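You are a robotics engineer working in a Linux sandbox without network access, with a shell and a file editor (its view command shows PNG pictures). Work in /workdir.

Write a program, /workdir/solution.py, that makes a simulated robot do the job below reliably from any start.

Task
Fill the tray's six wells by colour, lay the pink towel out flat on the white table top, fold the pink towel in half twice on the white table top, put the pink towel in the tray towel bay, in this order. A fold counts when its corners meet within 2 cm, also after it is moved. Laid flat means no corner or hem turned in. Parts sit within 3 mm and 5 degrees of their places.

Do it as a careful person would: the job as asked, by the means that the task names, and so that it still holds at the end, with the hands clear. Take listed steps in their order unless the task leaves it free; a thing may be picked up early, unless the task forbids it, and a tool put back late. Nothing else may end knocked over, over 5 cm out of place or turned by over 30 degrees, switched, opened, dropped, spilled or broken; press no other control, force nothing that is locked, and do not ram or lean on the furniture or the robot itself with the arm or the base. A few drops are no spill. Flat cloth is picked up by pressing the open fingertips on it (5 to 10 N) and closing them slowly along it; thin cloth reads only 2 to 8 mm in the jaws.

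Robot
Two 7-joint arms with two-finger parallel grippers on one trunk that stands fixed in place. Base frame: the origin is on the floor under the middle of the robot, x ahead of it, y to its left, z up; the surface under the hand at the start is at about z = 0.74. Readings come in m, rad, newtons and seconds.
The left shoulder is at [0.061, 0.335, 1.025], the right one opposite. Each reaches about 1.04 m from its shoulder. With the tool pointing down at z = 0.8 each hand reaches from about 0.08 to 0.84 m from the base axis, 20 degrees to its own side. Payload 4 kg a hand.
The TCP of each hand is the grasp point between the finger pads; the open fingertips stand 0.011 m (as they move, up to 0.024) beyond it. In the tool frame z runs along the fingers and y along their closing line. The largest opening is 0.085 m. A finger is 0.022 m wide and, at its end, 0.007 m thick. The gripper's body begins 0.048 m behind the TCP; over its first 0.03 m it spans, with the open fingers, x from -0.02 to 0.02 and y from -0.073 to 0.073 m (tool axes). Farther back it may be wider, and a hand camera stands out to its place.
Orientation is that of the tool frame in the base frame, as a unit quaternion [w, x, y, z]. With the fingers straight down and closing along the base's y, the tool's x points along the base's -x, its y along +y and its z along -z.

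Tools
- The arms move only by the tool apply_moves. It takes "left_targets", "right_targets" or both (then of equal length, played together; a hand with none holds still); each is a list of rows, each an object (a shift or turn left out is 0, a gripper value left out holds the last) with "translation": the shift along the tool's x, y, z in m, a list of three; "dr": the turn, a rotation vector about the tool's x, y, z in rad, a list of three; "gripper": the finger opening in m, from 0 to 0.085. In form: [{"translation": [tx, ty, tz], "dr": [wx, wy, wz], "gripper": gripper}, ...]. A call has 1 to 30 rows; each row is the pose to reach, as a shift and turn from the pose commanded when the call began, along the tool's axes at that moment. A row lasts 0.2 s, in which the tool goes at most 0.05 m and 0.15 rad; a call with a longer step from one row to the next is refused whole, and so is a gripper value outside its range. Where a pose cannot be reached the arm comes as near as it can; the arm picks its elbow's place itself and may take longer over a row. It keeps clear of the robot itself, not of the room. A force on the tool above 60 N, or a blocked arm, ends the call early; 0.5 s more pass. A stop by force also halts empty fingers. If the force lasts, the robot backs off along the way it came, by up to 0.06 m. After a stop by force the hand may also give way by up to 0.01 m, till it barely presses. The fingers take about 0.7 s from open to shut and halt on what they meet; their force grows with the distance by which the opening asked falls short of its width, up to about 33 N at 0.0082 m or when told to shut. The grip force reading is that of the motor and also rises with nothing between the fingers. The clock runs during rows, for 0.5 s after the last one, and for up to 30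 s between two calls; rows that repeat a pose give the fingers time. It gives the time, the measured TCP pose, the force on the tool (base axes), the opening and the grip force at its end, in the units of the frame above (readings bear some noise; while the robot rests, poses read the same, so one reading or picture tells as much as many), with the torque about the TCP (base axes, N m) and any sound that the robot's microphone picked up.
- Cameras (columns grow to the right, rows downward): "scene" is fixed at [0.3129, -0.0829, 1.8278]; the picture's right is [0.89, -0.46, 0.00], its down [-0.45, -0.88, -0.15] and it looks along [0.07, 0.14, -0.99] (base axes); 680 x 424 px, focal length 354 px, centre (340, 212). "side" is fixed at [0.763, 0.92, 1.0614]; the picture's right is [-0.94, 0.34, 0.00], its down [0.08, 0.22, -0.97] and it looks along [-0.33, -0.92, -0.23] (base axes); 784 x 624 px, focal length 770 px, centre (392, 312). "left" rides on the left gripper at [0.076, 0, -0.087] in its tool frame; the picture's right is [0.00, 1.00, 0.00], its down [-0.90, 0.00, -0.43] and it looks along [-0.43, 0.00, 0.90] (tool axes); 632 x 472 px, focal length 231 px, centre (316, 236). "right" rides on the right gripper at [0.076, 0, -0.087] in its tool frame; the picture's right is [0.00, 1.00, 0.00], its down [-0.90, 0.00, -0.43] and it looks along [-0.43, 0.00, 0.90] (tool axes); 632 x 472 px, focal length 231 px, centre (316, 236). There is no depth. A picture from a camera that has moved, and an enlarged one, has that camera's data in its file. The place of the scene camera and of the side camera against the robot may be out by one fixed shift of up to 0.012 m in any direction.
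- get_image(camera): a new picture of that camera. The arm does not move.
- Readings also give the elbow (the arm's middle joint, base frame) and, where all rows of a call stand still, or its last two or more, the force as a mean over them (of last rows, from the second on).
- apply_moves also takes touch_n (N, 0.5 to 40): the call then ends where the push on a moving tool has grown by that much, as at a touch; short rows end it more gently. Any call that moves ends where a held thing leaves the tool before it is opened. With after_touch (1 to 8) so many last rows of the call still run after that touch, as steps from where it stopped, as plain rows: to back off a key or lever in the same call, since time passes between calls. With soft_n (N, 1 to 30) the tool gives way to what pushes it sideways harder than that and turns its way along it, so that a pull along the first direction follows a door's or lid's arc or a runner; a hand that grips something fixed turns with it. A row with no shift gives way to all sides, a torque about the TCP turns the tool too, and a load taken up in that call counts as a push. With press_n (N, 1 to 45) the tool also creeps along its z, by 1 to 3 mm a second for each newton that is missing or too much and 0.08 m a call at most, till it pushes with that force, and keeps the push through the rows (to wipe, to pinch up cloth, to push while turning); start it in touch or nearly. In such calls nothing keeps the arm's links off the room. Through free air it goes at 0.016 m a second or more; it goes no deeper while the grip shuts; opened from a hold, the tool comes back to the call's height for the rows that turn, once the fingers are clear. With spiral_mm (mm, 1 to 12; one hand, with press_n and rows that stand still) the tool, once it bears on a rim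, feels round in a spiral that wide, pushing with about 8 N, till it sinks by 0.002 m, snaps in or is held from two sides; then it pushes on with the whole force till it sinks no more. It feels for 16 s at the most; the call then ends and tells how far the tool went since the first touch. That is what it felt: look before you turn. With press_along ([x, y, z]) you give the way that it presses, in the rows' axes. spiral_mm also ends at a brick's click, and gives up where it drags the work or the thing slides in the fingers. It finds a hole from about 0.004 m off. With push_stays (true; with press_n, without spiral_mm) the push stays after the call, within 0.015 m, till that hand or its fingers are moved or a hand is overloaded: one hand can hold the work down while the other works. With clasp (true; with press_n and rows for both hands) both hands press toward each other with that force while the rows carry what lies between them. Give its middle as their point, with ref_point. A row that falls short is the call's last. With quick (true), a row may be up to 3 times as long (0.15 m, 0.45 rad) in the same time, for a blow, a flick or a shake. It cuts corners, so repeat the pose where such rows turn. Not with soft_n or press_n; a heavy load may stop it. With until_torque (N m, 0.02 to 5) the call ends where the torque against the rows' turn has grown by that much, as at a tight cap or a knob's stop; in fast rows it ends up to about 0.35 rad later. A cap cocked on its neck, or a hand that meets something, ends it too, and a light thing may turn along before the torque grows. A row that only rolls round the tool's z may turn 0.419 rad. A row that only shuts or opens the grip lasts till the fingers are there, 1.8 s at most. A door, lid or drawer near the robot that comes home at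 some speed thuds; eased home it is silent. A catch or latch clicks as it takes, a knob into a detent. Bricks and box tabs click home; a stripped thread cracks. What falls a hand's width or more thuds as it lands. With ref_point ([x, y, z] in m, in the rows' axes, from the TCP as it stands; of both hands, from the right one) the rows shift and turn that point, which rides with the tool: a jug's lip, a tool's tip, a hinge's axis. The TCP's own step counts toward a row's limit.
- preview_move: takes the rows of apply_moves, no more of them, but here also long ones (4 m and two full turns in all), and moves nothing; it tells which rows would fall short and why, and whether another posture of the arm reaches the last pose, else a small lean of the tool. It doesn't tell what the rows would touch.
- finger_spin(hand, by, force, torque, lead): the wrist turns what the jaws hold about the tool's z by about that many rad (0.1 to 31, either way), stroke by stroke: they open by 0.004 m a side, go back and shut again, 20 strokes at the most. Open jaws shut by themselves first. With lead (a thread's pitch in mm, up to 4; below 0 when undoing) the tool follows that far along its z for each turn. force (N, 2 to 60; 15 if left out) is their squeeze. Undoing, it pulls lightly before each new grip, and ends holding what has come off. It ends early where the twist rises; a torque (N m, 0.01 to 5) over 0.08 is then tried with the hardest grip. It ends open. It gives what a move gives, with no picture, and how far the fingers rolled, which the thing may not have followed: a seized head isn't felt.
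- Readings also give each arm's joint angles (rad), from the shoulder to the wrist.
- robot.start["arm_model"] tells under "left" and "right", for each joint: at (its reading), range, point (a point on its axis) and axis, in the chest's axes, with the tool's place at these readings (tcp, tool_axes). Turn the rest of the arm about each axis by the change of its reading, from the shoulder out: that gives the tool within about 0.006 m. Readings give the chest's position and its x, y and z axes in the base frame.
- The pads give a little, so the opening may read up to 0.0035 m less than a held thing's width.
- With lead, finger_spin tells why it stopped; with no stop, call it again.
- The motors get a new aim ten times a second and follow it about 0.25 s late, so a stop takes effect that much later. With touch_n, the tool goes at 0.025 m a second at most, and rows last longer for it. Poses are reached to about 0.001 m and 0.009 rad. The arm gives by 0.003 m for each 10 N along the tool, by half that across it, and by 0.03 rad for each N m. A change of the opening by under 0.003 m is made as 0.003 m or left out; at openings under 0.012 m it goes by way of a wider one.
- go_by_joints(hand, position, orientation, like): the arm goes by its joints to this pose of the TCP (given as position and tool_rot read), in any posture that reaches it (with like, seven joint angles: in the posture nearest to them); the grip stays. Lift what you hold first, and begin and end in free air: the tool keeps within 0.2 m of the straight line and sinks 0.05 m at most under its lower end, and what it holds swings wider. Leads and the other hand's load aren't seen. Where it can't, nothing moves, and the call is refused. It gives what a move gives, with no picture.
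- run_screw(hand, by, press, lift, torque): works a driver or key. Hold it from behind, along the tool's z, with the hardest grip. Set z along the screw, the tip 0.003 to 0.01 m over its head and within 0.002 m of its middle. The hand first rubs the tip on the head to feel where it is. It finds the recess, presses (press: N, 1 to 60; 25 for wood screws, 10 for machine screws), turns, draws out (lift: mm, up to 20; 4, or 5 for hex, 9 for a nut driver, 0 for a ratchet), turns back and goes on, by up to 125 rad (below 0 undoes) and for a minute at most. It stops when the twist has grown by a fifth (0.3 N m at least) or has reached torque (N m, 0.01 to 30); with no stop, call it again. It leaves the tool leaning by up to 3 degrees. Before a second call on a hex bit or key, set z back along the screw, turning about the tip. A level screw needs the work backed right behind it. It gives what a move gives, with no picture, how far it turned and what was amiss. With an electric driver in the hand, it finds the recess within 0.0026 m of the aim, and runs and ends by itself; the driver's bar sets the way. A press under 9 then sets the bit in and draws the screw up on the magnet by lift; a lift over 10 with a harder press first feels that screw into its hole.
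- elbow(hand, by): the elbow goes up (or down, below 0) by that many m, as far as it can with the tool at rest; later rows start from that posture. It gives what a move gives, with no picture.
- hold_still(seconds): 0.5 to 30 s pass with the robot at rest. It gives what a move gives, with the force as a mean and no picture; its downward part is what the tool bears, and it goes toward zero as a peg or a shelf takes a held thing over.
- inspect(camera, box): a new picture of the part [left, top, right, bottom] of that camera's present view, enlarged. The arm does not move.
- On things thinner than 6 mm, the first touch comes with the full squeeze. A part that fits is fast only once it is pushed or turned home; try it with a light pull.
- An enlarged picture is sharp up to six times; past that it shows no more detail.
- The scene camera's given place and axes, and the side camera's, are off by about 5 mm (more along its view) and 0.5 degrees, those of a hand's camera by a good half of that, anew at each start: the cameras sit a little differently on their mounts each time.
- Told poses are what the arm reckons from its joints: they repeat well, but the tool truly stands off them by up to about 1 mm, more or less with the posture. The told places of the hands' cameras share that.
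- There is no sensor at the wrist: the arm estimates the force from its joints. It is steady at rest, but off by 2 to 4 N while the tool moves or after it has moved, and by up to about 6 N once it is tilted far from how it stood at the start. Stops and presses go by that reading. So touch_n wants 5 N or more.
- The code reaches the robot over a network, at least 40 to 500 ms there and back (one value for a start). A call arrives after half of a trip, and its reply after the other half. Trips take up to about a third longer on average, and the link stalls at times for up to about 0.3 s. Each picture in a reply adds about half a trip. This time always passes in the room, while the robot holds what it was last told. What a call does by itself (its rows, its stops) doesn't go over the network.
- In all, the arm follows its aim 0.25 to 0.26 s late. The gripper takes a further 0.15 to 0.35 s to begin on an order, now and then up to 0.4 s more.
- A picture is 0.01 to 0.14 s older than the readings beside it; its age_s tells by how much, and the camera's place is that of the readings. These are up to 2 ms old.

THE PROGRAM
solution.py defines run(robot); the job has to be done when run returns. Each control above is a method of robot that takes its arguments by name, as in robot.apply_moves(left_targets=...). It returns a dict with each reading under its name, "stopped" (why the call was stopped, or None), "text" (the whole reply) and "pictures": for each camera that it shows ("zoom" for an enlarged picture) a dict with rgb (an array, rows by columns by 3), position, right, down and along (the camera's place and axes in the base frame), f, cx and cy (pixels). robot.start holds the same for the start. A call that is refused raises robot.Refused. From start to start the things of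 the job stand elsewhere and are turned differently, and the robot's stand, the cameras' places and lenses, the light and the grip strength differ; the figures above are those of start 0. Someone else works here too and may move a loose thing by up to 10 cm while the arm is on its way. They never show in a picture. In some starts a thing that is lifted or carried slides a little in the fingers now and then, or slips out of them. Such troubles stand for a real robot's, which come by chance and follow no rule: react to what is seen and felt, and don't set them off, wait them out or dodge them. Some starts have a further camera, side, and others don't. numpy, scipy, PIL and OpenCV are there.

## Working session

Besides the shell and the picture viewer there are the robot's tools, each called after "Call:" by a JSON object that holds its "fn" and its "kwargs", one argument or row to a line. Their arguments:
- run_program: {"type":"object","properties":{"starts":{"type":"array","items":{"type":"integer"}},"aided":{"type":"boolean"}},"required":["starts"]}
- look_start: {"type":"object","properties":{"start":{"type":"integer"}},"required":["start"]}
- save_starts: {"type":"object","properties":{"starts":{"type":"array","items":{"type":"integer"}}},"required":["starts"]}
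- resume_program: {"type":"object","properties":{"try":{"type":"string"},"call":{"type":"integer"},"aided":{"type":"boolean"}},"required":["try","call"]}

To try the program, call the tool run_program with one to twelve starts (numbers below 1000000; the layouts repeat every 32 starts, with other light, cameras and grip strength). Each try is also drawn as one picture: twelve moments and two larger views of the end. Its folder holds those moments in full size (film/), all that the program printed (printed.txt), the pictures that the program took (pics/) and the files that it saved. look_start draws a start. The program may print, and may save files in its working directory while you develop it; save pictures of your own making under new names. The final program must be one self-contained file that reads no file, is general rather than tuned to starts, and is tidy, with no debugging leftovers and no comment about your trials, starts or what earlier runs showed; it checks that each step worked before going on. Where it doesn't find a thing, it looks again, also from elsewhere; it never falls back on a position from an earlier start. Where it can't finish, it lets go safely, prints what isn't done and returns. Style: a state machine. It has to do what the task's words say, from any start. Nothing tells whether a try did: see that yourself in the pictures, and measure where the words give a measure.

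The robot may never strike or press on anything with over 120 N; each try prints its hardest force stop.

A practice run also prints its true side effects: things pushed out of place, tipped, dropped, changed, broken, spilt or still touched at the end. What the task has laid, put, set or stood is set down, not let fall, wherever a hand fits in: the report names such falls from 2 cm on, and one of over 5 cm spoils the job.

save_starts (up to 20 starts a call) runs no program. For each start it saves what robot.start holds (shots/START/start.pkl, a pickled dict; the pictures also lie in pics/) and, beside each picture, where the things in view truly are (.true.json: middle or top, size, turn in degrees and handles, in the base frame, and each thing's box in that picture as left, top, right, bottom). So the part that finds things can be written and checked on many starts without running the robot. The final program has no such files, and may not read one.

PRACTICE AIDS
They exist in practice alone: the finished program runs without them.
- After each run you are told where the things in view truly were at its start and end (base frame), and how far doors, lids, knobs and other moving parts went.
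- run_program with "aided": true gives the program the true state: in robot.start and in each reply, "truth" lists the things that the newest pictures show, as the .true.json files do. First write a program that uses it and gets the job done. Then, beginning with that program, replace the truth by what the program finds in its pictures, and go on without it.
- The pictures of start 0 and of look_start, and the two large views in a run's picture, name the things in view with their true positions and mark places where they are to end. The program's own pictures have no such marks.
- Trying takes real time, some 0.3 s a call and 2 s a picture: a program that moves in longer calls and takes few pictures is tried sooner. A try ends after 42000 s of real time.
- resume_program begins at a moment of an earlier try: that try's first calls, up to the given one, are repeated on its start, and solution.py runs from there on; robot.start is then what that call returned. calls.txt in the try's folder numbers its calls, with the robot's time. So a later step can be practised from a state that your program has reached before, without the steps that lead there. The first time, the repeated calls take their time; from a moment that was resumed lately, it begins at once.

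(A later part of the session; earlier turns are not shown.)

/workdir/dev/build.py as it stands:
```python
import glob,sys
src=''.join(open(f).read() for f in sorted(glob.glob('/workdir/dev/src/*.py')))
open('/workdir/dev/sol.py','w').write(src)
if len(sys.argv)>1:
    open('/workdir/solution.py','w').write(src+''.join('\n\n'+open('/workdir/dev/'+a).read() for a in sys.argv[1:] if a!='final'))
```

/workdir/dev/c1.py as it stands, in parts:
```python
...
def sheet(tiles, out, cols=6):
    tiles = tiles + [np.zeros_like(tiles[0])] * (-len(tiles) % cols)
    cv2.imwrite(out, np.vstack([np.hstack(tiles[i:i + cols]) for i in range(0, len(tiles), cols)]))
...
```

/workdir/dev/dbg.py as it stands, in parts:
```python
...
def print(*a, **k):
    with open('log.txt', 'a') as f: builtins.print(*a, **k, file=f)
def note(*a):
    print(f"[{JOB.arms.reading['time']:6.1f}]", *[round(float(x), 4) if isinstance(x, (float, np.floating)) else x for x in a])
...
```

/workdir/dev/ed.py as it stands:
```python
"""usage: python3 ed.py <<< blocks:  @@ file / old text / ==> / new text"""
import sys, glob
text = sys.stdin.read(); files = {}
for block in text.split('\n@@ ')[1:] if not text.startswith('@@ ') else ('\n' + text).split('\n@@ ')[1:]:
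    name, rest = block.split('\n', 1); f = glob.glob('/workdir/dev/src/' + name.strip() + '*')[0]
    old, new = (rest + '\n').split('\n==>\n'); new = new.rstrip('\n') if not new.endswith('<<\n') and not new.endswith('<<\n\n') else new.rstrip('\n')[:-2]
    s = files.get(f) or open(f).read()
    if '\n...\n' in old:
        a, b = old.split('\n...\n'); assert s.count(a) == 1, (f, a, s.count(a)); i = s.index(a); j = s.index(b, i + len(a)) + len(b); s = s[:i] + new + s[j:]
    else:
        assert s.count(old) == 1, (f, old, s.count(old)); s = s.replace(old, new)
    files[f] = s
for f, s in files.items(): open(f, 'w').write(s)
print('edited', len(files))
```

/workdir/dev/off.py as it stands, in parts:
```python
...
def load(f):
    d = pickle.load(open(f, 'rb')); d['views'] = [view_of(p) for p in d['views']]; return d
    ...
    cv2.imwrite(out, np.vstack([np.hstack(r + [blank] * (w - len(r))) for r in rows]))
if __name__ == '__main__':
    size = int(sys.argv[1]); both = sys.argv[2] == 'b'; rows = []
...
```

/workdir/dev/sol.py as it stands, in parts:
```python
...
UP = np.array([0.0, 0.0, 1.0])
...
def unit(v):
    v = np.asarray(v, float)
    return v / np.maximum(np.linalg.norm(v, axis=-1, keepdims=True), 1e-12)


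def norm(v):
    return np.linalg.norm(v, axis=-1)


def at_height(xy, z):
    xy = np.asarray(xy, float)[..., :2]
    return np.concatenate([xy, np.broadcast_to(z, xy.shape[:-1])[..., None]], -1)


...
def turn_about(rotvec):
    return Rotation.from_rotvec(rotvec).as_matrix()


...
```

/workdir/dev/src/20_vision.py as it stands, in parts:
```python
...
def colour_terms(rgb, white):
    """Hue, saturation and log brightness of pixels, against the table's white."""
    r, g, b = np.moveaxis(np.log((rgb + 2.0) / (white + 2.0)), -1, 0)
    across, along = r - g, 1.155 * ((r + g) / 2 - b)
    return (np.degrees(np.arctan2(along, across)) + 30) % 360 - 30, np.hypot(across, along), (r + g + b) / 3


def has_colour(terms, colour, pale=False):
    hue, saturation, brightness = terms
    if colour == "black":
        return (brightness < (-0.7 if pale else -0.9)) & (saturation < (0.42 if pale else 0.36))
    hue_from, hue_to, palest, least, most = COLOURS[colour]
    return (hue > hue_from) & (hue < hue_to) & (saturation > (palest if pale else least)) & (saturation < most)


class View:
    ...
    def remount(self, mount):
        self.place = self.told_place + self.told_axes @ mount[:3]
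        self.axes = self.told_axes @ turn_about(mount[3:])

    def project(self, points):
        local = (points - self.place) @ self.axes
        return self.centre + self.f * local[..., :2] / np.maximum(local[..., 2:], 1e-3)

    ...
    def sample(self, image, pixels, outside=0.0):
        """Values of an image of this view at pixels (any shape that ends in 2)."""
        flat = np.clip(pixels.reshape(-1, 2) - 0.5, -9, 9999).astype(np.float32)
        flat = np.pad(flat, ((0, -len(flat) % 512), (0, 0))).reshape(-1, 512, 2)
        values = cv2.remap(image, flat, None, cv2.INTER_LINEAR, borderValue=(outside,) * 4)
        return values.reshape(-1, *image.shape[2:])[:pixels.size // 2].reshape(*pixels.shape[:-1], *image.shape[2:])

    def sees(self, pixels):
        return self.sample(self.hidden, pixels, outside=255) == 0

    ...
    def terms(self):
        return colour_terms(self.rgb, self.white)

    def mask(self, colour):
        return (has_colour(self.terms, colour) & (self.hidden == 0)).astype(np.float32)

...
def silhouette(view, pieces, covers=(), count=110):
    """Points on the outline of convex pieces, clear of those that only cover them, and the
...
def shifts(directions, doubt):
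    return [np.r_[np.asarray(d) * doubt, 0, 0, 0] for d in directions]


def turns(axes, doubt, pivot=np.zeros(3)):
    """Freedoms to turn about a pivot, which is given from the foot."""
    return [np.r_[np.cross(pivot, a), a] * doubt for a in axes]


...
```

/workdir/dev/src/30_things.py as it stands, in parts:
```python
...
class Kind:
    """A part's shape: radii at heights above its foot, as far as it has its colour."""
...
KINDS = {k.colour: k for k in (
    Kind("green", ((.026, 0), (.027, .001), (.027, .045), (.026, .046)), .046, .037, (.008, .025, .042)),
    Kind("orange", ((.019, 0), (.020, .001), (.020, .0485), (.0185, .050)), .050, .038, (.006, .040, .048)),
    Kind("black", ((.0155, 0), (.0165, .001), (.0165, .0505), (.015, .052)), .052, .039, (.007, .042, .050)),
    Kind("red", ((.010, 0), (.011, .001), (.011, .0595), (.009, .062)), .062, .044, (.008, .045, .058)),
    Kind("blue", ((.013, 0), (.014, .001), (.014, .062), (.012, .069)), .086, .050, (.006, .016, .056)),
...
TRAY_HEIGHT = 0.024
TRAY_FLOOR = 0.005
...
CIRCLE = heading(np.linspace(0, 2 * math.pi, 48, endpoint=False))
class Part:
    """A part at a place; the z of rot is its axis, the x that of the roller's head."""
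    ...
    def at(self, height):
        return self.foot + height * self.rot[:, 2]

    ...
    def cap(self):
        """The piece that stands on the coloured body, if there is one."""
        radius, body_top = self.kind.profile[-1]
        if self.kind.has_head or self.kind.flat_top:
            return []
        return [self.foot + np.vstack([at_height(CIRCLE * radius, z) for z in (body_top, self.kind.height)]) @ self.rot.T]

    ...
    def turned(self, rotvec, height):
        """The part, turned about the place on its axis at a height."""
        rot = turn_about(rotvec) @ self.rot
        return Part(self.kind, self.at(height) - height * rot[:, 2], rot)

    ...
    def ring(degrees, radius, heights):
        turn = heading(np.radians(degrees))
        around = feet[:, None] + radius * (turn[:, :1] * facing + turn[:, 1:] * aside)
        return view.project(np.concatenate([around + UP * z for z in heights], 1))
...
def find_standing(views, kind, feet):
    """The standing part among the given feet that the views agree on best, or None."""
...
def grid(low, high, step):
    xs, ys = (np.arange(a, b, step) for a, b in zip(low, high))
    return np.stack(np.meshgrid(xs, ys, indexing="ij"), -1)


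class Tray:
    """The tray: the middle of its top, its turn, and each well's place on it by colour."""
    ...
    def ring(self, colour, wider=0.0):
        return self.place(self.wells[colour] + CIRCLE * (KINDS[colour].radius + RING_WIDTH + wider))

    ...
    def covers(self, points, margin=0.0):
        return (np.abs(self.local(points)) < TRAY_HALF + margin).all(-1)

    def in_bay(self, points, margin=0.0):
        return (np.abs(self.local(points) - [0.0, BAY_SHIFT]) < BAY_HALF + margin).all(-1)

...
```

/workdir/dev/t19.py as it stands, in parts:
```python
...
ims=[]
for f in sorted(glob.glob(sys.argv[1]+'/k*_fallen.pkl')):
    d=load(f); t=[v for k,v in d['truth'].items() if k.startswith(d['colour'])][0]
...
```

View /workdir/dev/m1.png

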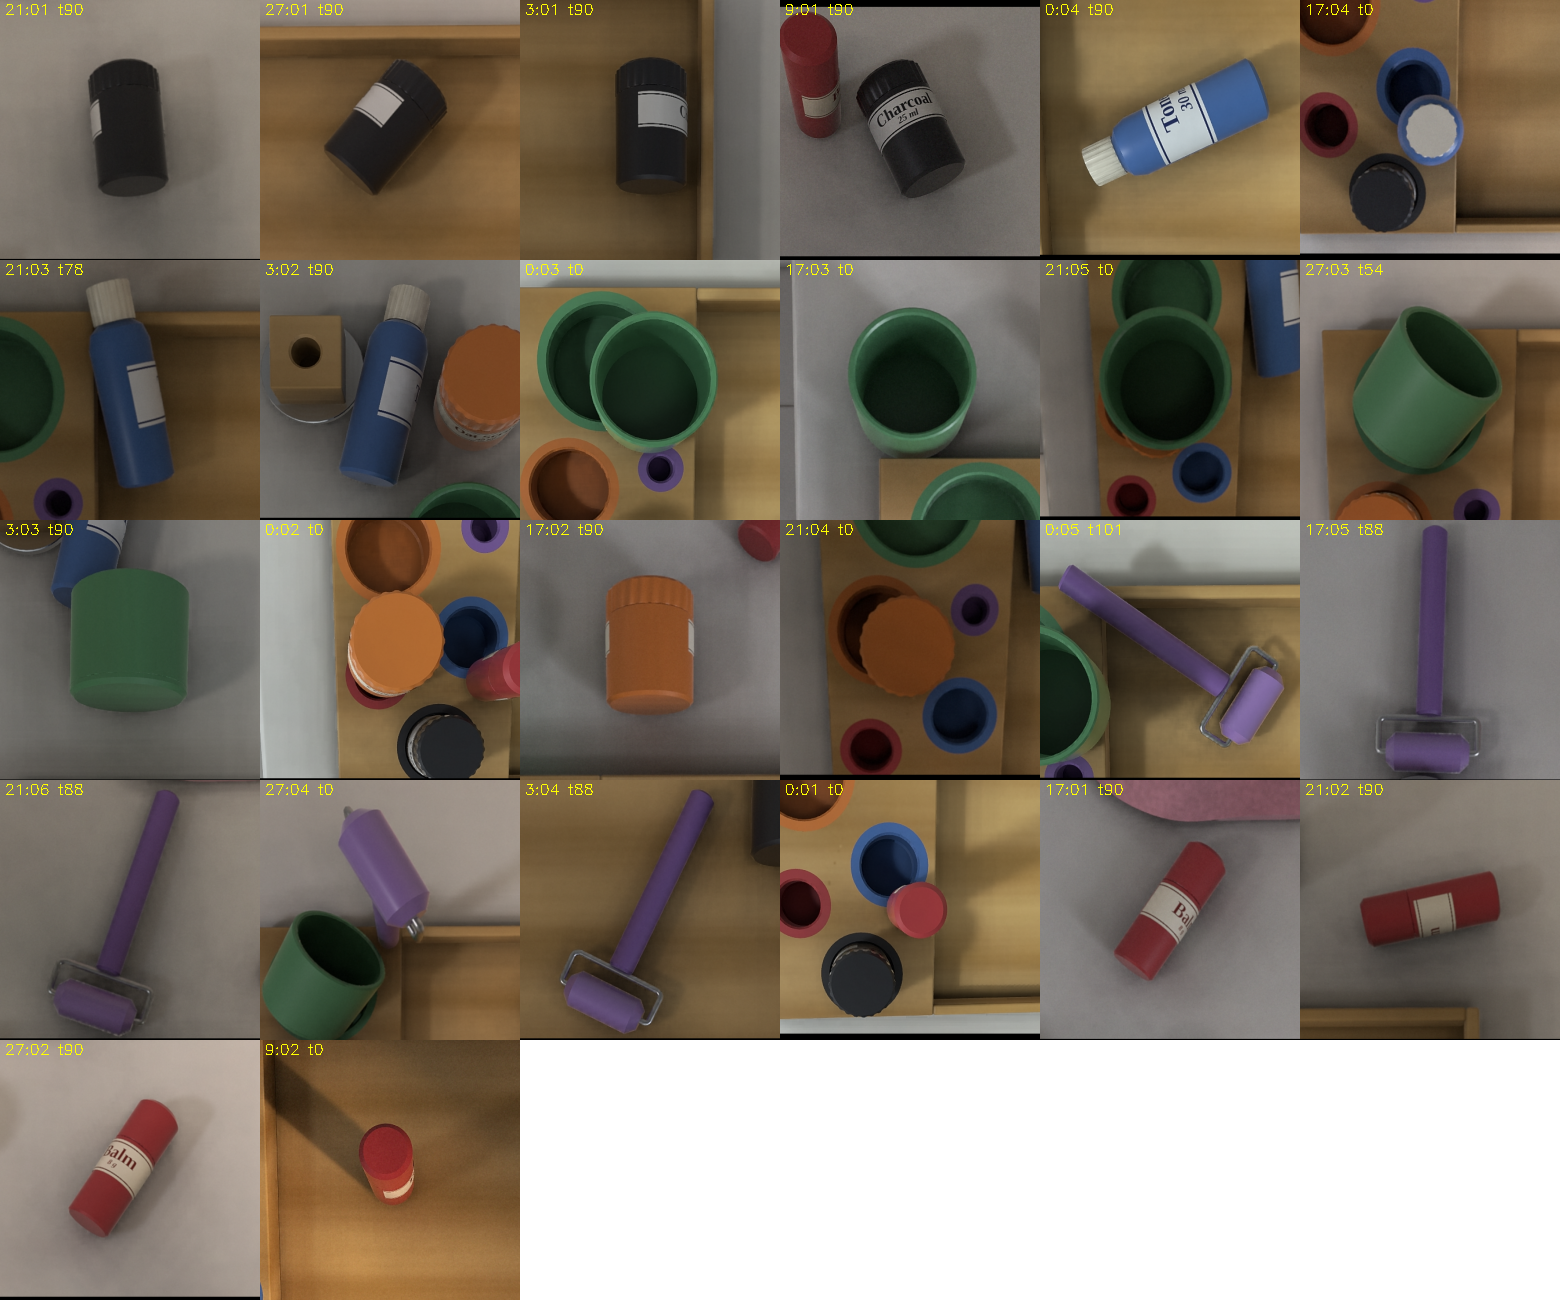

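```bash
cd /workdir/dev; python3 ed.py <<'EOF'
@@ 20
def fit_outline(view, outline, foot, rot, freedoms, reach):
...
    outline(foot, rot) lists (colour, points, normals); each of the freedoms is a shift
==>
def fit_outline(views, outline, foot, rot, freedoms, reach):
    """Shifts and turns a rigid thing till its outline lies on the edges of its colours.

    outline(view, foot, rot) lists (colour, points, normals); each of the freedoms is a shift
@@ 20
    per_metre = view.f / norm(foot - view.place)
==>
    per_metre = np.mean([view.f / norm(foot - view.place) for view in views])
@@ 20
        for colour, points, normals in outline(origin, turn_about(twist[3:]) @ rot):
            if len(points):
==>
        outlines = [(view, *piece) for view in views for piece in outline(view, origin, turn_about(twist[3:]) @ rot)]
        for view, colour, points, normals in outlines:
            if len(points):
@@ 30
    def fitted(self, view, freedoms, reach, above=0.0):
...
freedoms, reach)
==>
    def fitted(self, views, freedoms, reach, above=0.0):
        """The part as its outline above a level fits the pictures best, and the share of it that fits."""
        def outline(view, foot, rot):
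            part = Part(self.kind, foot, rot)
            points, normals = silhouette(view, part.pieces(), part.cap())
            return [(self.kind.colour, points[points[:, 2] > above], normals[points[:, 2] > above])]
        foot, rot, share = fit_outline(views, outline, self.foot, self.rot, freedoms, reach)
@@ 30
.turned(swing, self.kind.grip_at).fitted(view, freedoms, 0.005)
==>
.turned(swing, self.kind.grip_at).fitted([view], freedoms, 0.005)
@@ 30
    part, _ = part.fitted(view, shifts
==>
    part, _ = part.fitted([view], shifts
@@ 30
        def outline(top, rot):
            return [(c,
==>
        def outline(view, top, rot):
            return [(c,
@@ 30
fit_outline(view, outline, self.top
==>
fit_outline([view], outline, self.top
@@ 30
    def ring_outline(self, view, colour):
==>
    def ground(self, places):
        """The points of the table and of the tray that lie at places."""
        heights = np.select([self.in_bay(places), self.covers(places)], [TRAY_FLOOR - TRAY_HEIGHT, 0.0], -TRAY_HEIGHT)
        return at_height(places, self.top[2] + heights)

    def ring_outline(self, view, colour):
EOF
cat > src/35_astray.py <<'EOF'


# ------------------------------------------------------------------ finding a part that has fallen

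VOXEL = 0.003
POSTURES = [turn_about(UP * spin) @ turn_about([tilt, 0.0, 0.0])
            for tilt in np.radians([0, 25, 50, 72, 90, 105]) for spin in np.radians(np.arange(0, 360, 12))]


def filled_mask(view, colour, distance):
    """Where a view shows a colour, with labels filled in; what is hidden counts as undecided."""
    width = 2 * round(0.013 * view.f / distance) + 1
    shown = has_colour(view.terms, colour, pale=True) & (view.hidden == 0)
    shown = cv2.morphologyEx(shown.astype(np.uint8), cv2.MORPH_OPEN, np.ones((width // 10 + 1,) * 2))
    if colour not in ("green", "purple"):
        shown = cv2.morphologyEx(shown, cv2.MORPH_CLOSE, cv2.getStructuringElement(cv2.MORPH_ELLIPSE, (width, width)))
    return np.where(view.hidden > 0, 0.5, shown).astype(np.float32)


def likely_place(views, kind, places, table_z):
    """The point over the places at which the views agree best on a part's colour."""
    points = np.stack([at_height(places, table_z + z) for z in (0.012, 0.025, 0.04, 0.06)])
    shown = seen = 0
    for view in views:
        pixels = view.project(points)
        shown = shown + np.where(view.sees(pixels), view.sample(view.mask(kind.colour), pixels), 0.05)
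        seen = seen + view.sees(pixels)
    scores = np.array([cv2.GaussianBlur(level, (0, 0), 3) for level in shown / (seen + 0.5)])
    return points.reshape(-1, 3)[scores.argmax()], scores.max()


def likely_poses(views, kind, place, table_z, count=8):
    """The poses near a place in which a part lies best within its colour in all views."""
    margin, inner = 22, np.array([30, 30, 28])
    origin = at_height(place[:2] - VOXEL * (margin + inner[:2] / 2), table_z - VOXEL * margin)
    voxels = origin + VOXEL * np.moveaxis(np.indices(inner + 2 * margin), 0, -1)
    shown = np.mean([view.sample(filled_mask(view, kind.colour, norm(place - view.place)), view.project(voxels), 0.3)
                     for view in views], 0) ** 2
    shown[voxels[..., 2] < table_z - VOXEL] = -1
    middle = UP * kind.profile[-1][1] / 2 + UP * 0.015 * kind.has_head
    skin = [at_height(CIRCLE[::6] * (kind.radius - 0.0015), z) for z in np.linspace(0.002, kind.profile[-1][1] - 0.002, 5)]
    skin = np.vstack(skin + [piece[::5] for piece in Part(kind, np.zeros(3)).pieces()[1:]]) - middle
    found = []
    for rot in POSTURES:
        steps = np.round(skin @ rot.T / VOXEL).astype(int) + margin
        scores = sum(shown[i:i + inner[0], j:j + inner[1], k:k + inner[2]] for i, j, k in steps) / len(skin)
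        best = np.unravel_index(scores.argmax(), scores.shape)
        found.append((scores.max(), Part(kind, voxels[tuple(np.add(best, margin))] - rot @ middle, rot)))
    parts = []
    for _, part in sorted(found, key=lambda f: -f[0]):
        if len(parts) < count and all(part.unlike(other) for other in parts):
            parts.append(part)
    return parts
EOF
python3 ed.py <<'EOF'
@@ 30
    def pieces(self):
==>
    def unlike(self, other):
        """Whether another part of this kind is turned so that its outline is clearly another."""
        alike = np.diag(self.rot.T @ other.rot)
        return (min(alike[2], abs(alike[0])) if self.kind.has_head else abs(alike[2])) < 0.95

    def pieces(self):
EOF
python3 build.py; cat > t20.py <<'EOF'
from off import *
import time
def hide(d):
    tray=Tray(**d['tray_']); c=d['colour']
    for v in d['views']:
        v.remount(d['mount']['left']); v.hide([tray.ring(c,0.002)])
    return tray
def show(v,part,label,size=220):
    im=np.ascontiguousarray(v.raw[...,::-1]).copy()
    for p in part.pieces()+part.cap(): cv2.polylines(im,[cv2.convexHull(v.project(p).astype(np.int32))],True,(0,255,255),1)
    cv2.circle(im,tuple(v.project(part.at(part.kind.height)).astype(int).tolist()),7,(255,255,0),2)
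    c=v.project(part.at(part.kind.height/2)).astype(int); h=int(0.062*v.f/norm(v.place-part.foot)); c=np.clip(c,0,[632,472])
    im=cv2.resize(cv2.copyMakeBorder(im,400,400,400,400,cv2.BORDER_CONSTANT)[400+c[1]-h:400+c[1]+h,400+c[0]-h:400+c[0]+h],(size,size),interpolation=cv2.INTER_AREA)
    cv2.putText(im,label,(4,14),0,.45,(0,255,0),1); return im
if __name__=='__main__':
  out={}
  for f in sorted(glob.glob(sys.argv[1]+'/k*_fallen.pkl')):
    d=load(f); c=d['colour']; t=[v for k,v in d['truth'].items() if k.startswith(c)][0]; kind=KINDS[c]; tray=hide(d); t0=time.time()
    places=grid(tray.top[:2]+[-0.135,-0.6],tray.top[:2]+[0.56,0.18],0.004)
    place,sc=likely_place(d['views'][:4],kind,places,0.74)
    views=d['views'][4:]
    cands=likely_poses(views,kind,place,0.74)
    fits=[p.fitted(views,shifts(np.eye(3),0.005)+turns(np.eye(3),0.2,p.at(kind.height/2)-p.foot),0.006) for p in cands]
    k=int(np.argmax([s for _,s in fits])); p,s=fits[k]; out[f]=(p.foot,p.rot)
    print(f.split('start')[1][:-11].ljust(7),c.ljust(6),'place',((place-t['centre'])*1000).round(),'%.2f'%sc,'k',k,np.array([s for _,s in fits]).round(2)[:5],'err',((p.at(kind.height/2)-t['centre'])*1000).round(),'tilt %.0f/%d'%(math.degrees(p.tilt),t['tilt']),'%.0fs'%(time.time()-t0))
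  pickle.dump(out,open('fits.pkl','wb'))
EOF
python3 t20.py '../runs/072_*'
```

```text
edited 2
edited 1
0/k01   red    place [-8.  6.  5.] 0.41 k 0 [0.66 0.37 0.31 0.5  0.54] err [ 4.  2. -2.] tilt 1/0 1s
0/k02   orange place [  0.   2. -24.] 0.63 k 0 [0.77 0.32 0.19 0.36 0.32] err [ 4.  3. -2.] tilt 1/0 1s
0/k03   green  place [-4.  6. 13.] 0.71 k 6 [0.68 0.4  0.64 0.26 0.39] err [ 5.  4. -0.] tilt 3/0 0s
0/k04   blue   place [ 10. -22.  -7.] 0.48 k 2 [0.35 0.22 0.53 0.45 0.21] err [ 3.  2. -2.] tilt 95/90 1s
0/k05   purple place [-20. -34. -11.] 0.42 k 0 [0.64 0.59 0.17 0.2  0.18] err [4. 4. 0.] tilt 101/101 1s
17/k01  red    place [ 292. -567.    1.] 0.40 k 0 [0. 0. 0. 0. 0.] err [ 247. -612.   19.] tilt 0/90 0s
17/k02  orange place [-6.  5. -8.] 0.65 k 0 [0.58 0.54 0.52 0.16 0.23] err [-3.  1. -2.] tilt 93/90 1s
17/k03  green  place [ -7.   2. -11.] 0.83 k 0 [0.59 0.35 0.34 0.27 0.28] err [-4. -0. -1.] tilt 4/0 0s
17/k04  blue   place [-21.   6. -42.] 0.58 k 0 [0.61 0.13 0.27 0.18 0.29] err [ -4.   2. -11.] tilt 4/0 1s
17/k05  purple place [-52.  -1.   4.] 0.47 k 0 [0.64 0.23 0.23 0.11 0.11] err [-16.   1.  -0.] tilt 88/88 1s
21/k01  black  place [-311. -150.   43.] 0.83 k 0 [0. 0. 0. 0. 0.] err [-356. -195.    7.] tilt 0/90 0s
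21/k02  red    place [ 397. -473.    1.] 0.40 k 0 [0. 0. 0. 0. 0.] err [ 352. -518.   19.] tilt 0/90 0s
21/k03  blue   place [-29.  -5.  -2.] 0.48 k 2 [0.71 0.7  0.81 0.46 0.51] err [-0.  1.  0.] tilt 78/78 1s
21/k04  orange place [-34.  12. -24.] 0.56 k 0 [0.84 0.26 0.51 0.45 0.75] err [-0.  1.  1.] tilt 1/0 1s
21/k05  green  place [-19.   6. -37.] 0.69 k 1 [0.2  0.31 0.14 0.16 0.17] err [  0.   1. -10.] tilt 0/0 0s
21/k06  purple place [-44.  13.   4.] 0.48 k 0 [0.85 0.26 0.08 0.3  0.19] err [-1.  0. -0.] tilt 88/88 1s
27/k01  black  place [-196. -325.   38.] 0.79 k 0 [0. 0. 0. 0. 0.] err [-241. -370.    2.] tilt 0/90 0s
27/k02  red    place [ 352. -412.    1.] 0.40 k 0 [0. 0. 0. 0. 0.] err [ 307. -457.   19.] tilt 0/90 0s
27/k03  green  place [-11.   9.  21.] 0.51 k 0 [0.88 0.37 0.53 0.4  0.85] err [-3.  3.  3.] tilt 55/54 0s
27/k04  purple place [ 453. -663.  -68.] 0.40 k 0 [0. 0. 0. 0. 0.] err [ 408. -708.  -25.] tilt 0/0 0s
3/k01   black  place [-169. -249.   38.] 0.82 k 0 [0. 0. 0. 0. 0.] err [-214. -294.    2.] tilt 0/90 0s
3/k02   blue   place [-26.  10.  -2.] 0.53 k 3 [0.55 0.4  0.61 0.62 0.52] err [2. 1. 0.] tilt 88/90 1s
3/k03   green  place [-1. -0. -2.] 0.84 k 2 [0.33 0.35 0.58 0.36 0.25] err [ 1.  0. -1.] tilt 88/90 0s
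3/k04   purple place [-38.  19.  -1.] 0.46 k 0 [0.6  0.25 0.11 0.2  0.12] err [ 1.  0. -2.] tilt 87/88 1s
9/k01   black  place [-313. -112.   43.] 0.82 k 0 [0. 0. 0. 0. 0.] err [-358. -157.    7.] tilt 0/90 0s
9/k02   red    place [ 526. -598.  -24.] 0.40 k 0 [0. 0. 0. 0. 0.] err [ 481. -643.   -6.] tilt 0/0 0s
```

```bash
cd /workdir/dev; python3 ed.py <<'EOF'
@@ 35
        shown = shown + np.where
...
scores.max()
==>
        shown = shown + view.sample(view.mask(kind.colour), pixels)
        seen = seen + view.sees(pixels)
    scores = np.array([cv2.GaussianBlur(level, (0, 0), 2.5) - cv2.GaussianBlur(level, (0, 0), 9)
                       for level in shown / (seen + 0.7)])
    return points.reshape(-1, 3)[scores.argmax()], scores.max()
EOF
python3 build.py; sed -i "s/v.remount(d\['mount'\]\['left'\]); //" t20.py; python3 t20.py '../runs/072_*'; cat > t21.py <<'EOF'
from t20 import *
fits=pickle.load(open('fits.pkl','rb')); ims=[]
for f,(foot,rot) in fits.items():
    d=load(f); c=d['colour']; p=Part(KINDS[c],foot,rot)
    if c in ('purple','green') or p.tilt<0.5: continue
    H=np.arange(-0.02,0.09,0.0005); A=np.radians(np.arange(-100,100,2.0)); axis=rot[:,2]
    side=unit(np.cross(axis,UP)); top=np.cross(side,axis)
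    N=np.cos(A)[:,None]*top+np.sin(A)[:,None]*side
    P=foot+H[:,None,None]*axis+p.kind.radius*N[None]
    acc=0;w=0
    for v in d['views'][4:]:
        k=np.maximum((unit(v.place-P)*N).sum(-1),0)**8+1e-9; acc=acc+v.sample(v.rgb,v.project(P))*k[...,None]/v.white; w=w+k
    im=np.clip(acc/w[...,None]*230,0,255).astype(np.uint8)[::-1,:,::-1].copy(); im=cv2.resize(im,None,fx=1.5,fy=2)
    for h in range(0,90,10): y=int((0.09-h/1000)*4000); cv2.line(im,(0,y),(8,y),(0,255,255),1); cv2.putText(im,str(h),(10,y+4),0,.35,(0,255,255),1)
    ims.append((c,im))
sheet([[i for _,i in sorted(ims,key=lambda x:x[0])]])
EOF
python3 t21.py
```

```text
edited 1
0/k01   red    place [-8.  2.  5.] 0.40 k 5 [0.76 0.61 0.23 0.14 0.73] err [ 0. -2.  0.] tilt 0/0 1s
0/k02   orange place [  0.  -2. -24.] 0.45 k 0 [0.87 0.35 0.37 0.27 0.45] err [ 0. -1.  0.] tilt 1/0 1s
0/k03   green  place [-8.  2. 13.] 0.57 k 1 [0.65 0.66 0.44 0.35 0.38] err [-0. -1.  1.] tilt 1/0 0s
0/k04   blue   place [ 10. -30.  -7.] 0.37 k 4 [0.41 0.36 0.18 0.28 0.6 ] err [ 0. -1.  1.] tilt 90/90 1s
0/k05   purple place [-24. -38. -11.] 0.40 k 0 [0.8  0.77 0.31 0.11 0.16] err [-0. -0.  0.] tilt 101/101 1s
17/k01  red    place [ 16. -11.   1.] 0.29 k 5 [0.73 0.74 0.55 0.77 0.26] err [-1. -0.  0.] tilt 90/90 1s
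17/k02  orange place [-2.  1.  5.] 0.54 k 2 [0.88 0.88 0.89 0.19 0.15] err [-0.  0.  0.] tilt 90/90 1s
17/k03  green  place [  1. -10.  37.] 0.52 k 0 [0.92 0.37 0.34 0.41 0.39] err [-1. -1.  1.] tilt 0/0 0s
17/k04  blue   place [-29.  14. -55.] 0.36 k 0 [0.45 0.19 0.2  0.26 0.13] err [ -4.   1. -11.] tilt 10/0 1s
17/k05  purple place [-48.  -1.   4.] 0.44 k 0 [0.8  0.27 0.15 0.25 0.54] err [-1. -0. -1.] tilt 88/88 1s
21/k01  black  place [-7.  2.  8.] 0.49 k 1 [0.77 0.78 0.76 0.74 0.51] err [-0.  1. -1.] tilt 90/90 1s
21/k02  red    place [-3. 15.  1.] 0.29 k 5 [0.81 0.8  0.8  0.73 0.81] err [0. 1. 0.] tilt 88/90 1s
21/k03  blue   place [-33.  -9. -15.] 0.40 k 2 [0.54 0.51 0.79 0.54 0.25] err [0. 1. 1.] tilt 77/78 1s
21/k04  orange place [-42.  16. -37.] 0.39 k 0 [0.89 0.78 0.25 0.29 0.44] err [0. 1. 0.] tilt 1/0 1s
21/k05  green  place [ -7.   6. -37.] 0.38 k 0 [0.26 0.23 0.2  0.2  0.17] err [ -1.   2. -14.] tilt 2/0 0s
21/k06  purple place [-44.  17.   4.] 0.43 k 0 [0.87 0.26 0.28 0.09 0.18] err [-0.  1. -0.] tilt 88/88 1s
27/k01  black  place [-196. -329.   18.] 0.39 k 0 [0. 0. 0. 0. 0.] err [-241. -374.    2.] tilt 0/90 0s
27/k02  red    place [-16.  12.   1.] 0.30 k 0 [0.66 0.63 0.34 0.3  0.38] err [0. 2. 1.] tilt 90/90 1s
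27/k03  green  place [-7. 13. 21.] 0.25 k 0 [0.93 0.26 0.28 0.93 0.31] err [-1.  2.  1.] tilt 54/54 0s
27/k04  purple place [ -7.  17. -20.] 0.26 k 1 [0.56 0.61 0.57 0.31 0.32] err [0. 1. 1.] tilt 0/0 1s
3/k01   black  place [-169. -185.   18.] 0.52 k 0 [0. 0. 0. 0. 0.] err [-214. -230.    2.] tilt 0/90 0s
3/k02   blue   place [-30.  10.  -2.] 0.46 k 1 [0.62 0.64 0.63 0.52 0.19] err [1. 2. 0.] tilt 88/90 1s
3/k03   green  place [-1. -0. 13.] 0.59 k 1 [0.32 0.66 0.35 0.27 0.29] err [1. 1. 0.] tilt 89/90 0s
3/k04   purple place [-42.  23.  -1.] 0.30 k 0 [0.6  0.23 0.11 0.12 0.2 ] err [ 1.  2. -1.] tilt 88/88 1s
9/k01   black  place [-313. -144.   23.] 0.41 k 0 [0. 0. 0. 0. 0.] err [-358. -189.    7.] tilt 0/90 0s
9/k02   red    place [ 2.  2. 24.] 0.27 k 4 [0.29 0.26 0.15 0.11 0.34] err [-12.  -8.   6.] tilt 37/0 1s
```

View /workdir/dev/m1.png

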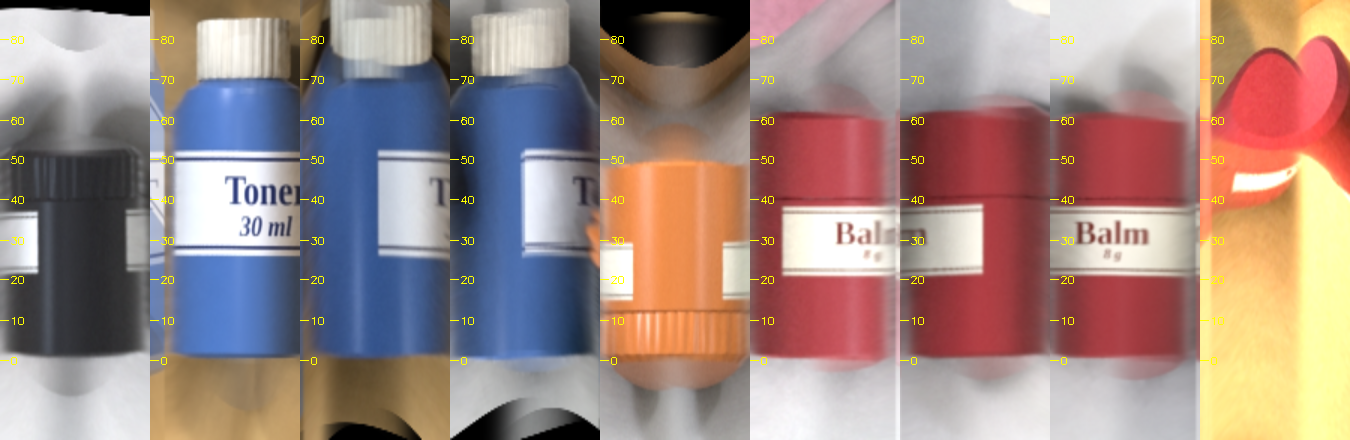

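```bash
cd /workdir/dev; python3 ed.py <<'EOF'
@@ 35
    return parts
==>
    return parts


def label_height(views, part):
    """How high above the foot of a lying part the middle of its label shows."""
    heights = np.arange(0.010, part.kind.profile[-1][1] - 0.010, 0.0005)
    normals = at_height(CIRCLE, 0.0) @ part.rot.T
    skin = part.foot + heights[:, None, None] * part.rot[:, 2] + part.kind.radius * normals
    pale = 0
    for view in views:
        facing = normals @ unit(view.place - part.foot) > 0.3
        _, saturation, brightness = colour_terms(view.sample(view.rgb, view.project(skin[:, facing])), view.white)
        pale = pale + ((saturation < 0.25) & (brightness > -0.8)).sum(1)
    return heights[pale >= 0.6 * pale.min() + 0.4 * pale.max()][[0, -1]].mean()


def end_brightness(views, part, height):
    """The log brightness of an end of the cup against that of its side."""
    middle, outward = part.at(part.kind.height / 2), unit(part.at(height) - part.at(part.kind.height / 2))
    view = max(views, key=lambda v: unit(v.place - part.at(height)) @ outward)
    if unit(view.place - part.at(height)) @ outward < 0.08:
        return -0.4
    ring = at_height(CIRCLE * part.kind.radius, 0.0) @ part.rot.T
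    end, side = (np.median(view.sample(view.terms[2], view.project(points)))
                 for points in (part.at(height) + 0.5 * ring, middle + ring[ring @ (view.place - middle) > 0]))
    return end - side


def right_way_up(views, part):
    """A lying part with its foot at the proper end, as told by its label or by the cup's dark mouth."""
    kind = part.kind
    if kind.has_head or part.tilt < 1.1:
        return part
    middle = kind.profile[-1][1] / 2
    if kind.label_at:
        wrong = (label_height(views, part) - middle) * (kind.label_at - middle) < 0
    else:
        wrong = end_brightness(views, part, 0.0) < end_brightness(views, part, kind.height)
    return part.turned(math.pi * part.rot[:, 0], middle) if wrong else part


def fitted_freely(views, part):
    middle = part.at(part.kind.height / 2) - part.foot
    return part.fitted(views, shifts(np.eye(3), 0.005) + turns(np.eye(3), 0.2, middle), 0.006)


def find_anyhow(views, kind, place, tray):
    """The part near a place, whether it stands, leans or lies; or None."""
    feet = tray.ground(grid(place[:2] - 0.05, place[:2] + 0.05, 0.003).reshape(-1, 2))
    guesses = [find_standing(views, kind, feet), *likely_poses(views, kind, place, tray.top[2] - TRAY_HEIGHT)]
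    part, share = max((fitted_freely(views, guess) for guess in guesses if guess), key=lambda fit: fit[1])
    note('anyhow', share)
    return fitted_freely(views, right_way_up(views, part))[0] if share > 0.35 else None
@@ 35
    shown = has_colour(view.terms, colour, pale=True) & (view.hidden == 0)
==>
    shown = has_colour(view.terms, colour, pale=colour not in ("red", "orange")) & (view.hidden == 0)
@@ 30
    plain_at: tuple     # heights without a label
==>
    plain_at: tuple     # heights without a label
    label_at: float = None
@@ 30
(.006, .040, .048)),
...
(.006, .016, .056)),
==>
(.006, .040, .048), .028),
    Kind("black", ((.0155, 0), (.0165, .001), (.0165, .0505), (.015, .052)), .052, .039, (.007, .042, .050), .0295),
    Kind("red", ((.010, 0), (.011, .001), (.011, .0595), (.009, .062)), .062, .044, (.008, .045, .058), .030),
    Kind("blue", ((.013, 0), (.014, .001), (.014, .062), (.012, .069)), .086, .050, (.006, .016, .056), .039),
EOF
python3 build.py; python3 - <<'EOF'
s=open('t20.py').read()
s=s[:s.index('    places=grid(')]+'''    place,sc=likely_place(d['views'][:4],kind,grid((0.12,-0.4),(1.0,0.62),0.004),0.74)
    views=d['views'][4:]; sol.note=lambda *a: N.append(a[1]); N=[]
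    p=find_anyhow(views,kind,place,tray); name=f.split('start')[1][:-11]
    print(name.ljust(7),c.ljust(6),((place-t['centre'])*1000).round(),'%.2f'%sc,'share %.2f'%N[0],end=' ')
    if not p: print(); continue
    out[f]=(p.foot,p.rot); ims.append((c,show(views[0],p,name,180)))
    ev='' if p.tilt<1.1 or c=='purple' else '%.1f'%(label_height(views,p)*1000) if kind.label_at else (end_brightness(views,p,0),end_brightness(views,p,kind.height))
    print('err',((p.at(kind.height/2)-t['centre'])*1000).round(),'tilt %.0f/%d'%(math.degrees(p.tilt),t['tilt']),ev)
  pickle.dump(out,open('fits.pkl','wb')); ims=[i for _,i in sorted(ims,key=lambda x:x[0])]; sheet([ims[i:i+7] for i in range(0,len(ims),7)])
'''
open('t20.py','w').write(s.replace('out={}','out={}; ims=[]'))
EOF
python3 t20.py '../runs/072_*'
```

```text
edited 2
0/k01   red    [-9.  0.  5.] 0.39 share 0.76 err [ 0. -2.  1.] tilt 0/0 
0/k02   orange [ -1.  -4. -24.] 0.46 share 0.87 err [ 0. -1.  0.] tilt 1/0 
0/k03   green  [-9.  0. 13.] 0.56 share 0.65 err [-0. -1.  1.] tilt 1/0 
0/k04   blue   [ 13. -28.   6.] 0.38 share 0.60 err [ 0. -1.  0.] tilt 90/90 38.8
0/k05   purple [-25. -40. -11.] 0.39 share 0.80 err [-0. -0.  0.] tilt 101/101 
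17/k01  red    [ 16. -11.   1.] 0.29 share 0.77 err [-1. -0.  0.] tilt 90/90 29.5
17/k02  orange [-2.  1.  5.] 0.54 share 0.89 err [-0.  0.  0.] tilt 90/90 27.8
17/k03  green  [-3. -2. 17.] 0.55 share 0.92 err [-1. -1.  1.] tilt 1/0 
17/k04  blue   [-29.  14. -55.] 0.37 share 0.78 err [-1.  0.  0.] tilt 0/0 
17/k05  purple [-48.  -1.   4.] 0.44 share 0.79 err [-1. -0. -1.] tilt 88/88 
21/k01  black  [-4.  2.  8.] 0.48 share 0.78 err [-0.  1. -1.] tilt 91/90 29.3
21/k02  red    [-4. 15.  1.] 0.30 share 0.81 err [-0.  1. -0.] tilt 90/90 29.3
21/k03  blue   [10.  3. 13.] 0.39 share 0.79 err [0. 1. 0.] tilt 78/78 38.5
21/k04  orange [-35.  16. -24.] 0.36 share 0.91 err [0. 1. 0.] tilt 0/0 
21/k05  green  [ -8.   6. -37.] 0.38 share 0.28 
21/k06  purple [-41.  17.   4.] 0.42 share 0.87 err [-0.  1. -0.] tilt 88/88 
27/k01  black  [-175.  266.   38.] 0.38 share 0.00 
27/k02  red    [17. -9.  1.] 0.30 share 0.66 err [0. 2. 1.] tilt 90/90 29.5
27/k03  green  [-14.  28.   1.] 0.25 share 0.94 err [-1.  2.  1.] tilt 54/54 
27/k04  purple [-10.  16. -20.] 0.27 share 0.60 err [0. 2. 1.] tilt 0/0 
3/k01   black  [-161. -136.   18.] 0.44 share 0.00 
3/k02   blue   [-30.   9.  -2.] 0.46 share 0.65 err [1. 2. 1.] tilt 88/90 39.0
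3/k03   green  [ 3. -1. 13.] 0.59 share 0.64 err [1. 1. 0.] tilt 91/90 (np.float32(0.026468992), np.float32(-1.7423718))
3/k04   purple [-42.  22.  -1.] 0.30 share 0.61 err [ 1.  2. -1.] tilt 88/88 
9/k01   black  [-295.    7.   43.] 0.40 share 0.00 
9/k02   red    [ 0.  1. 24.] 0.27 share 0.37 err [3. 0. 1.] tilt 6/0 
```

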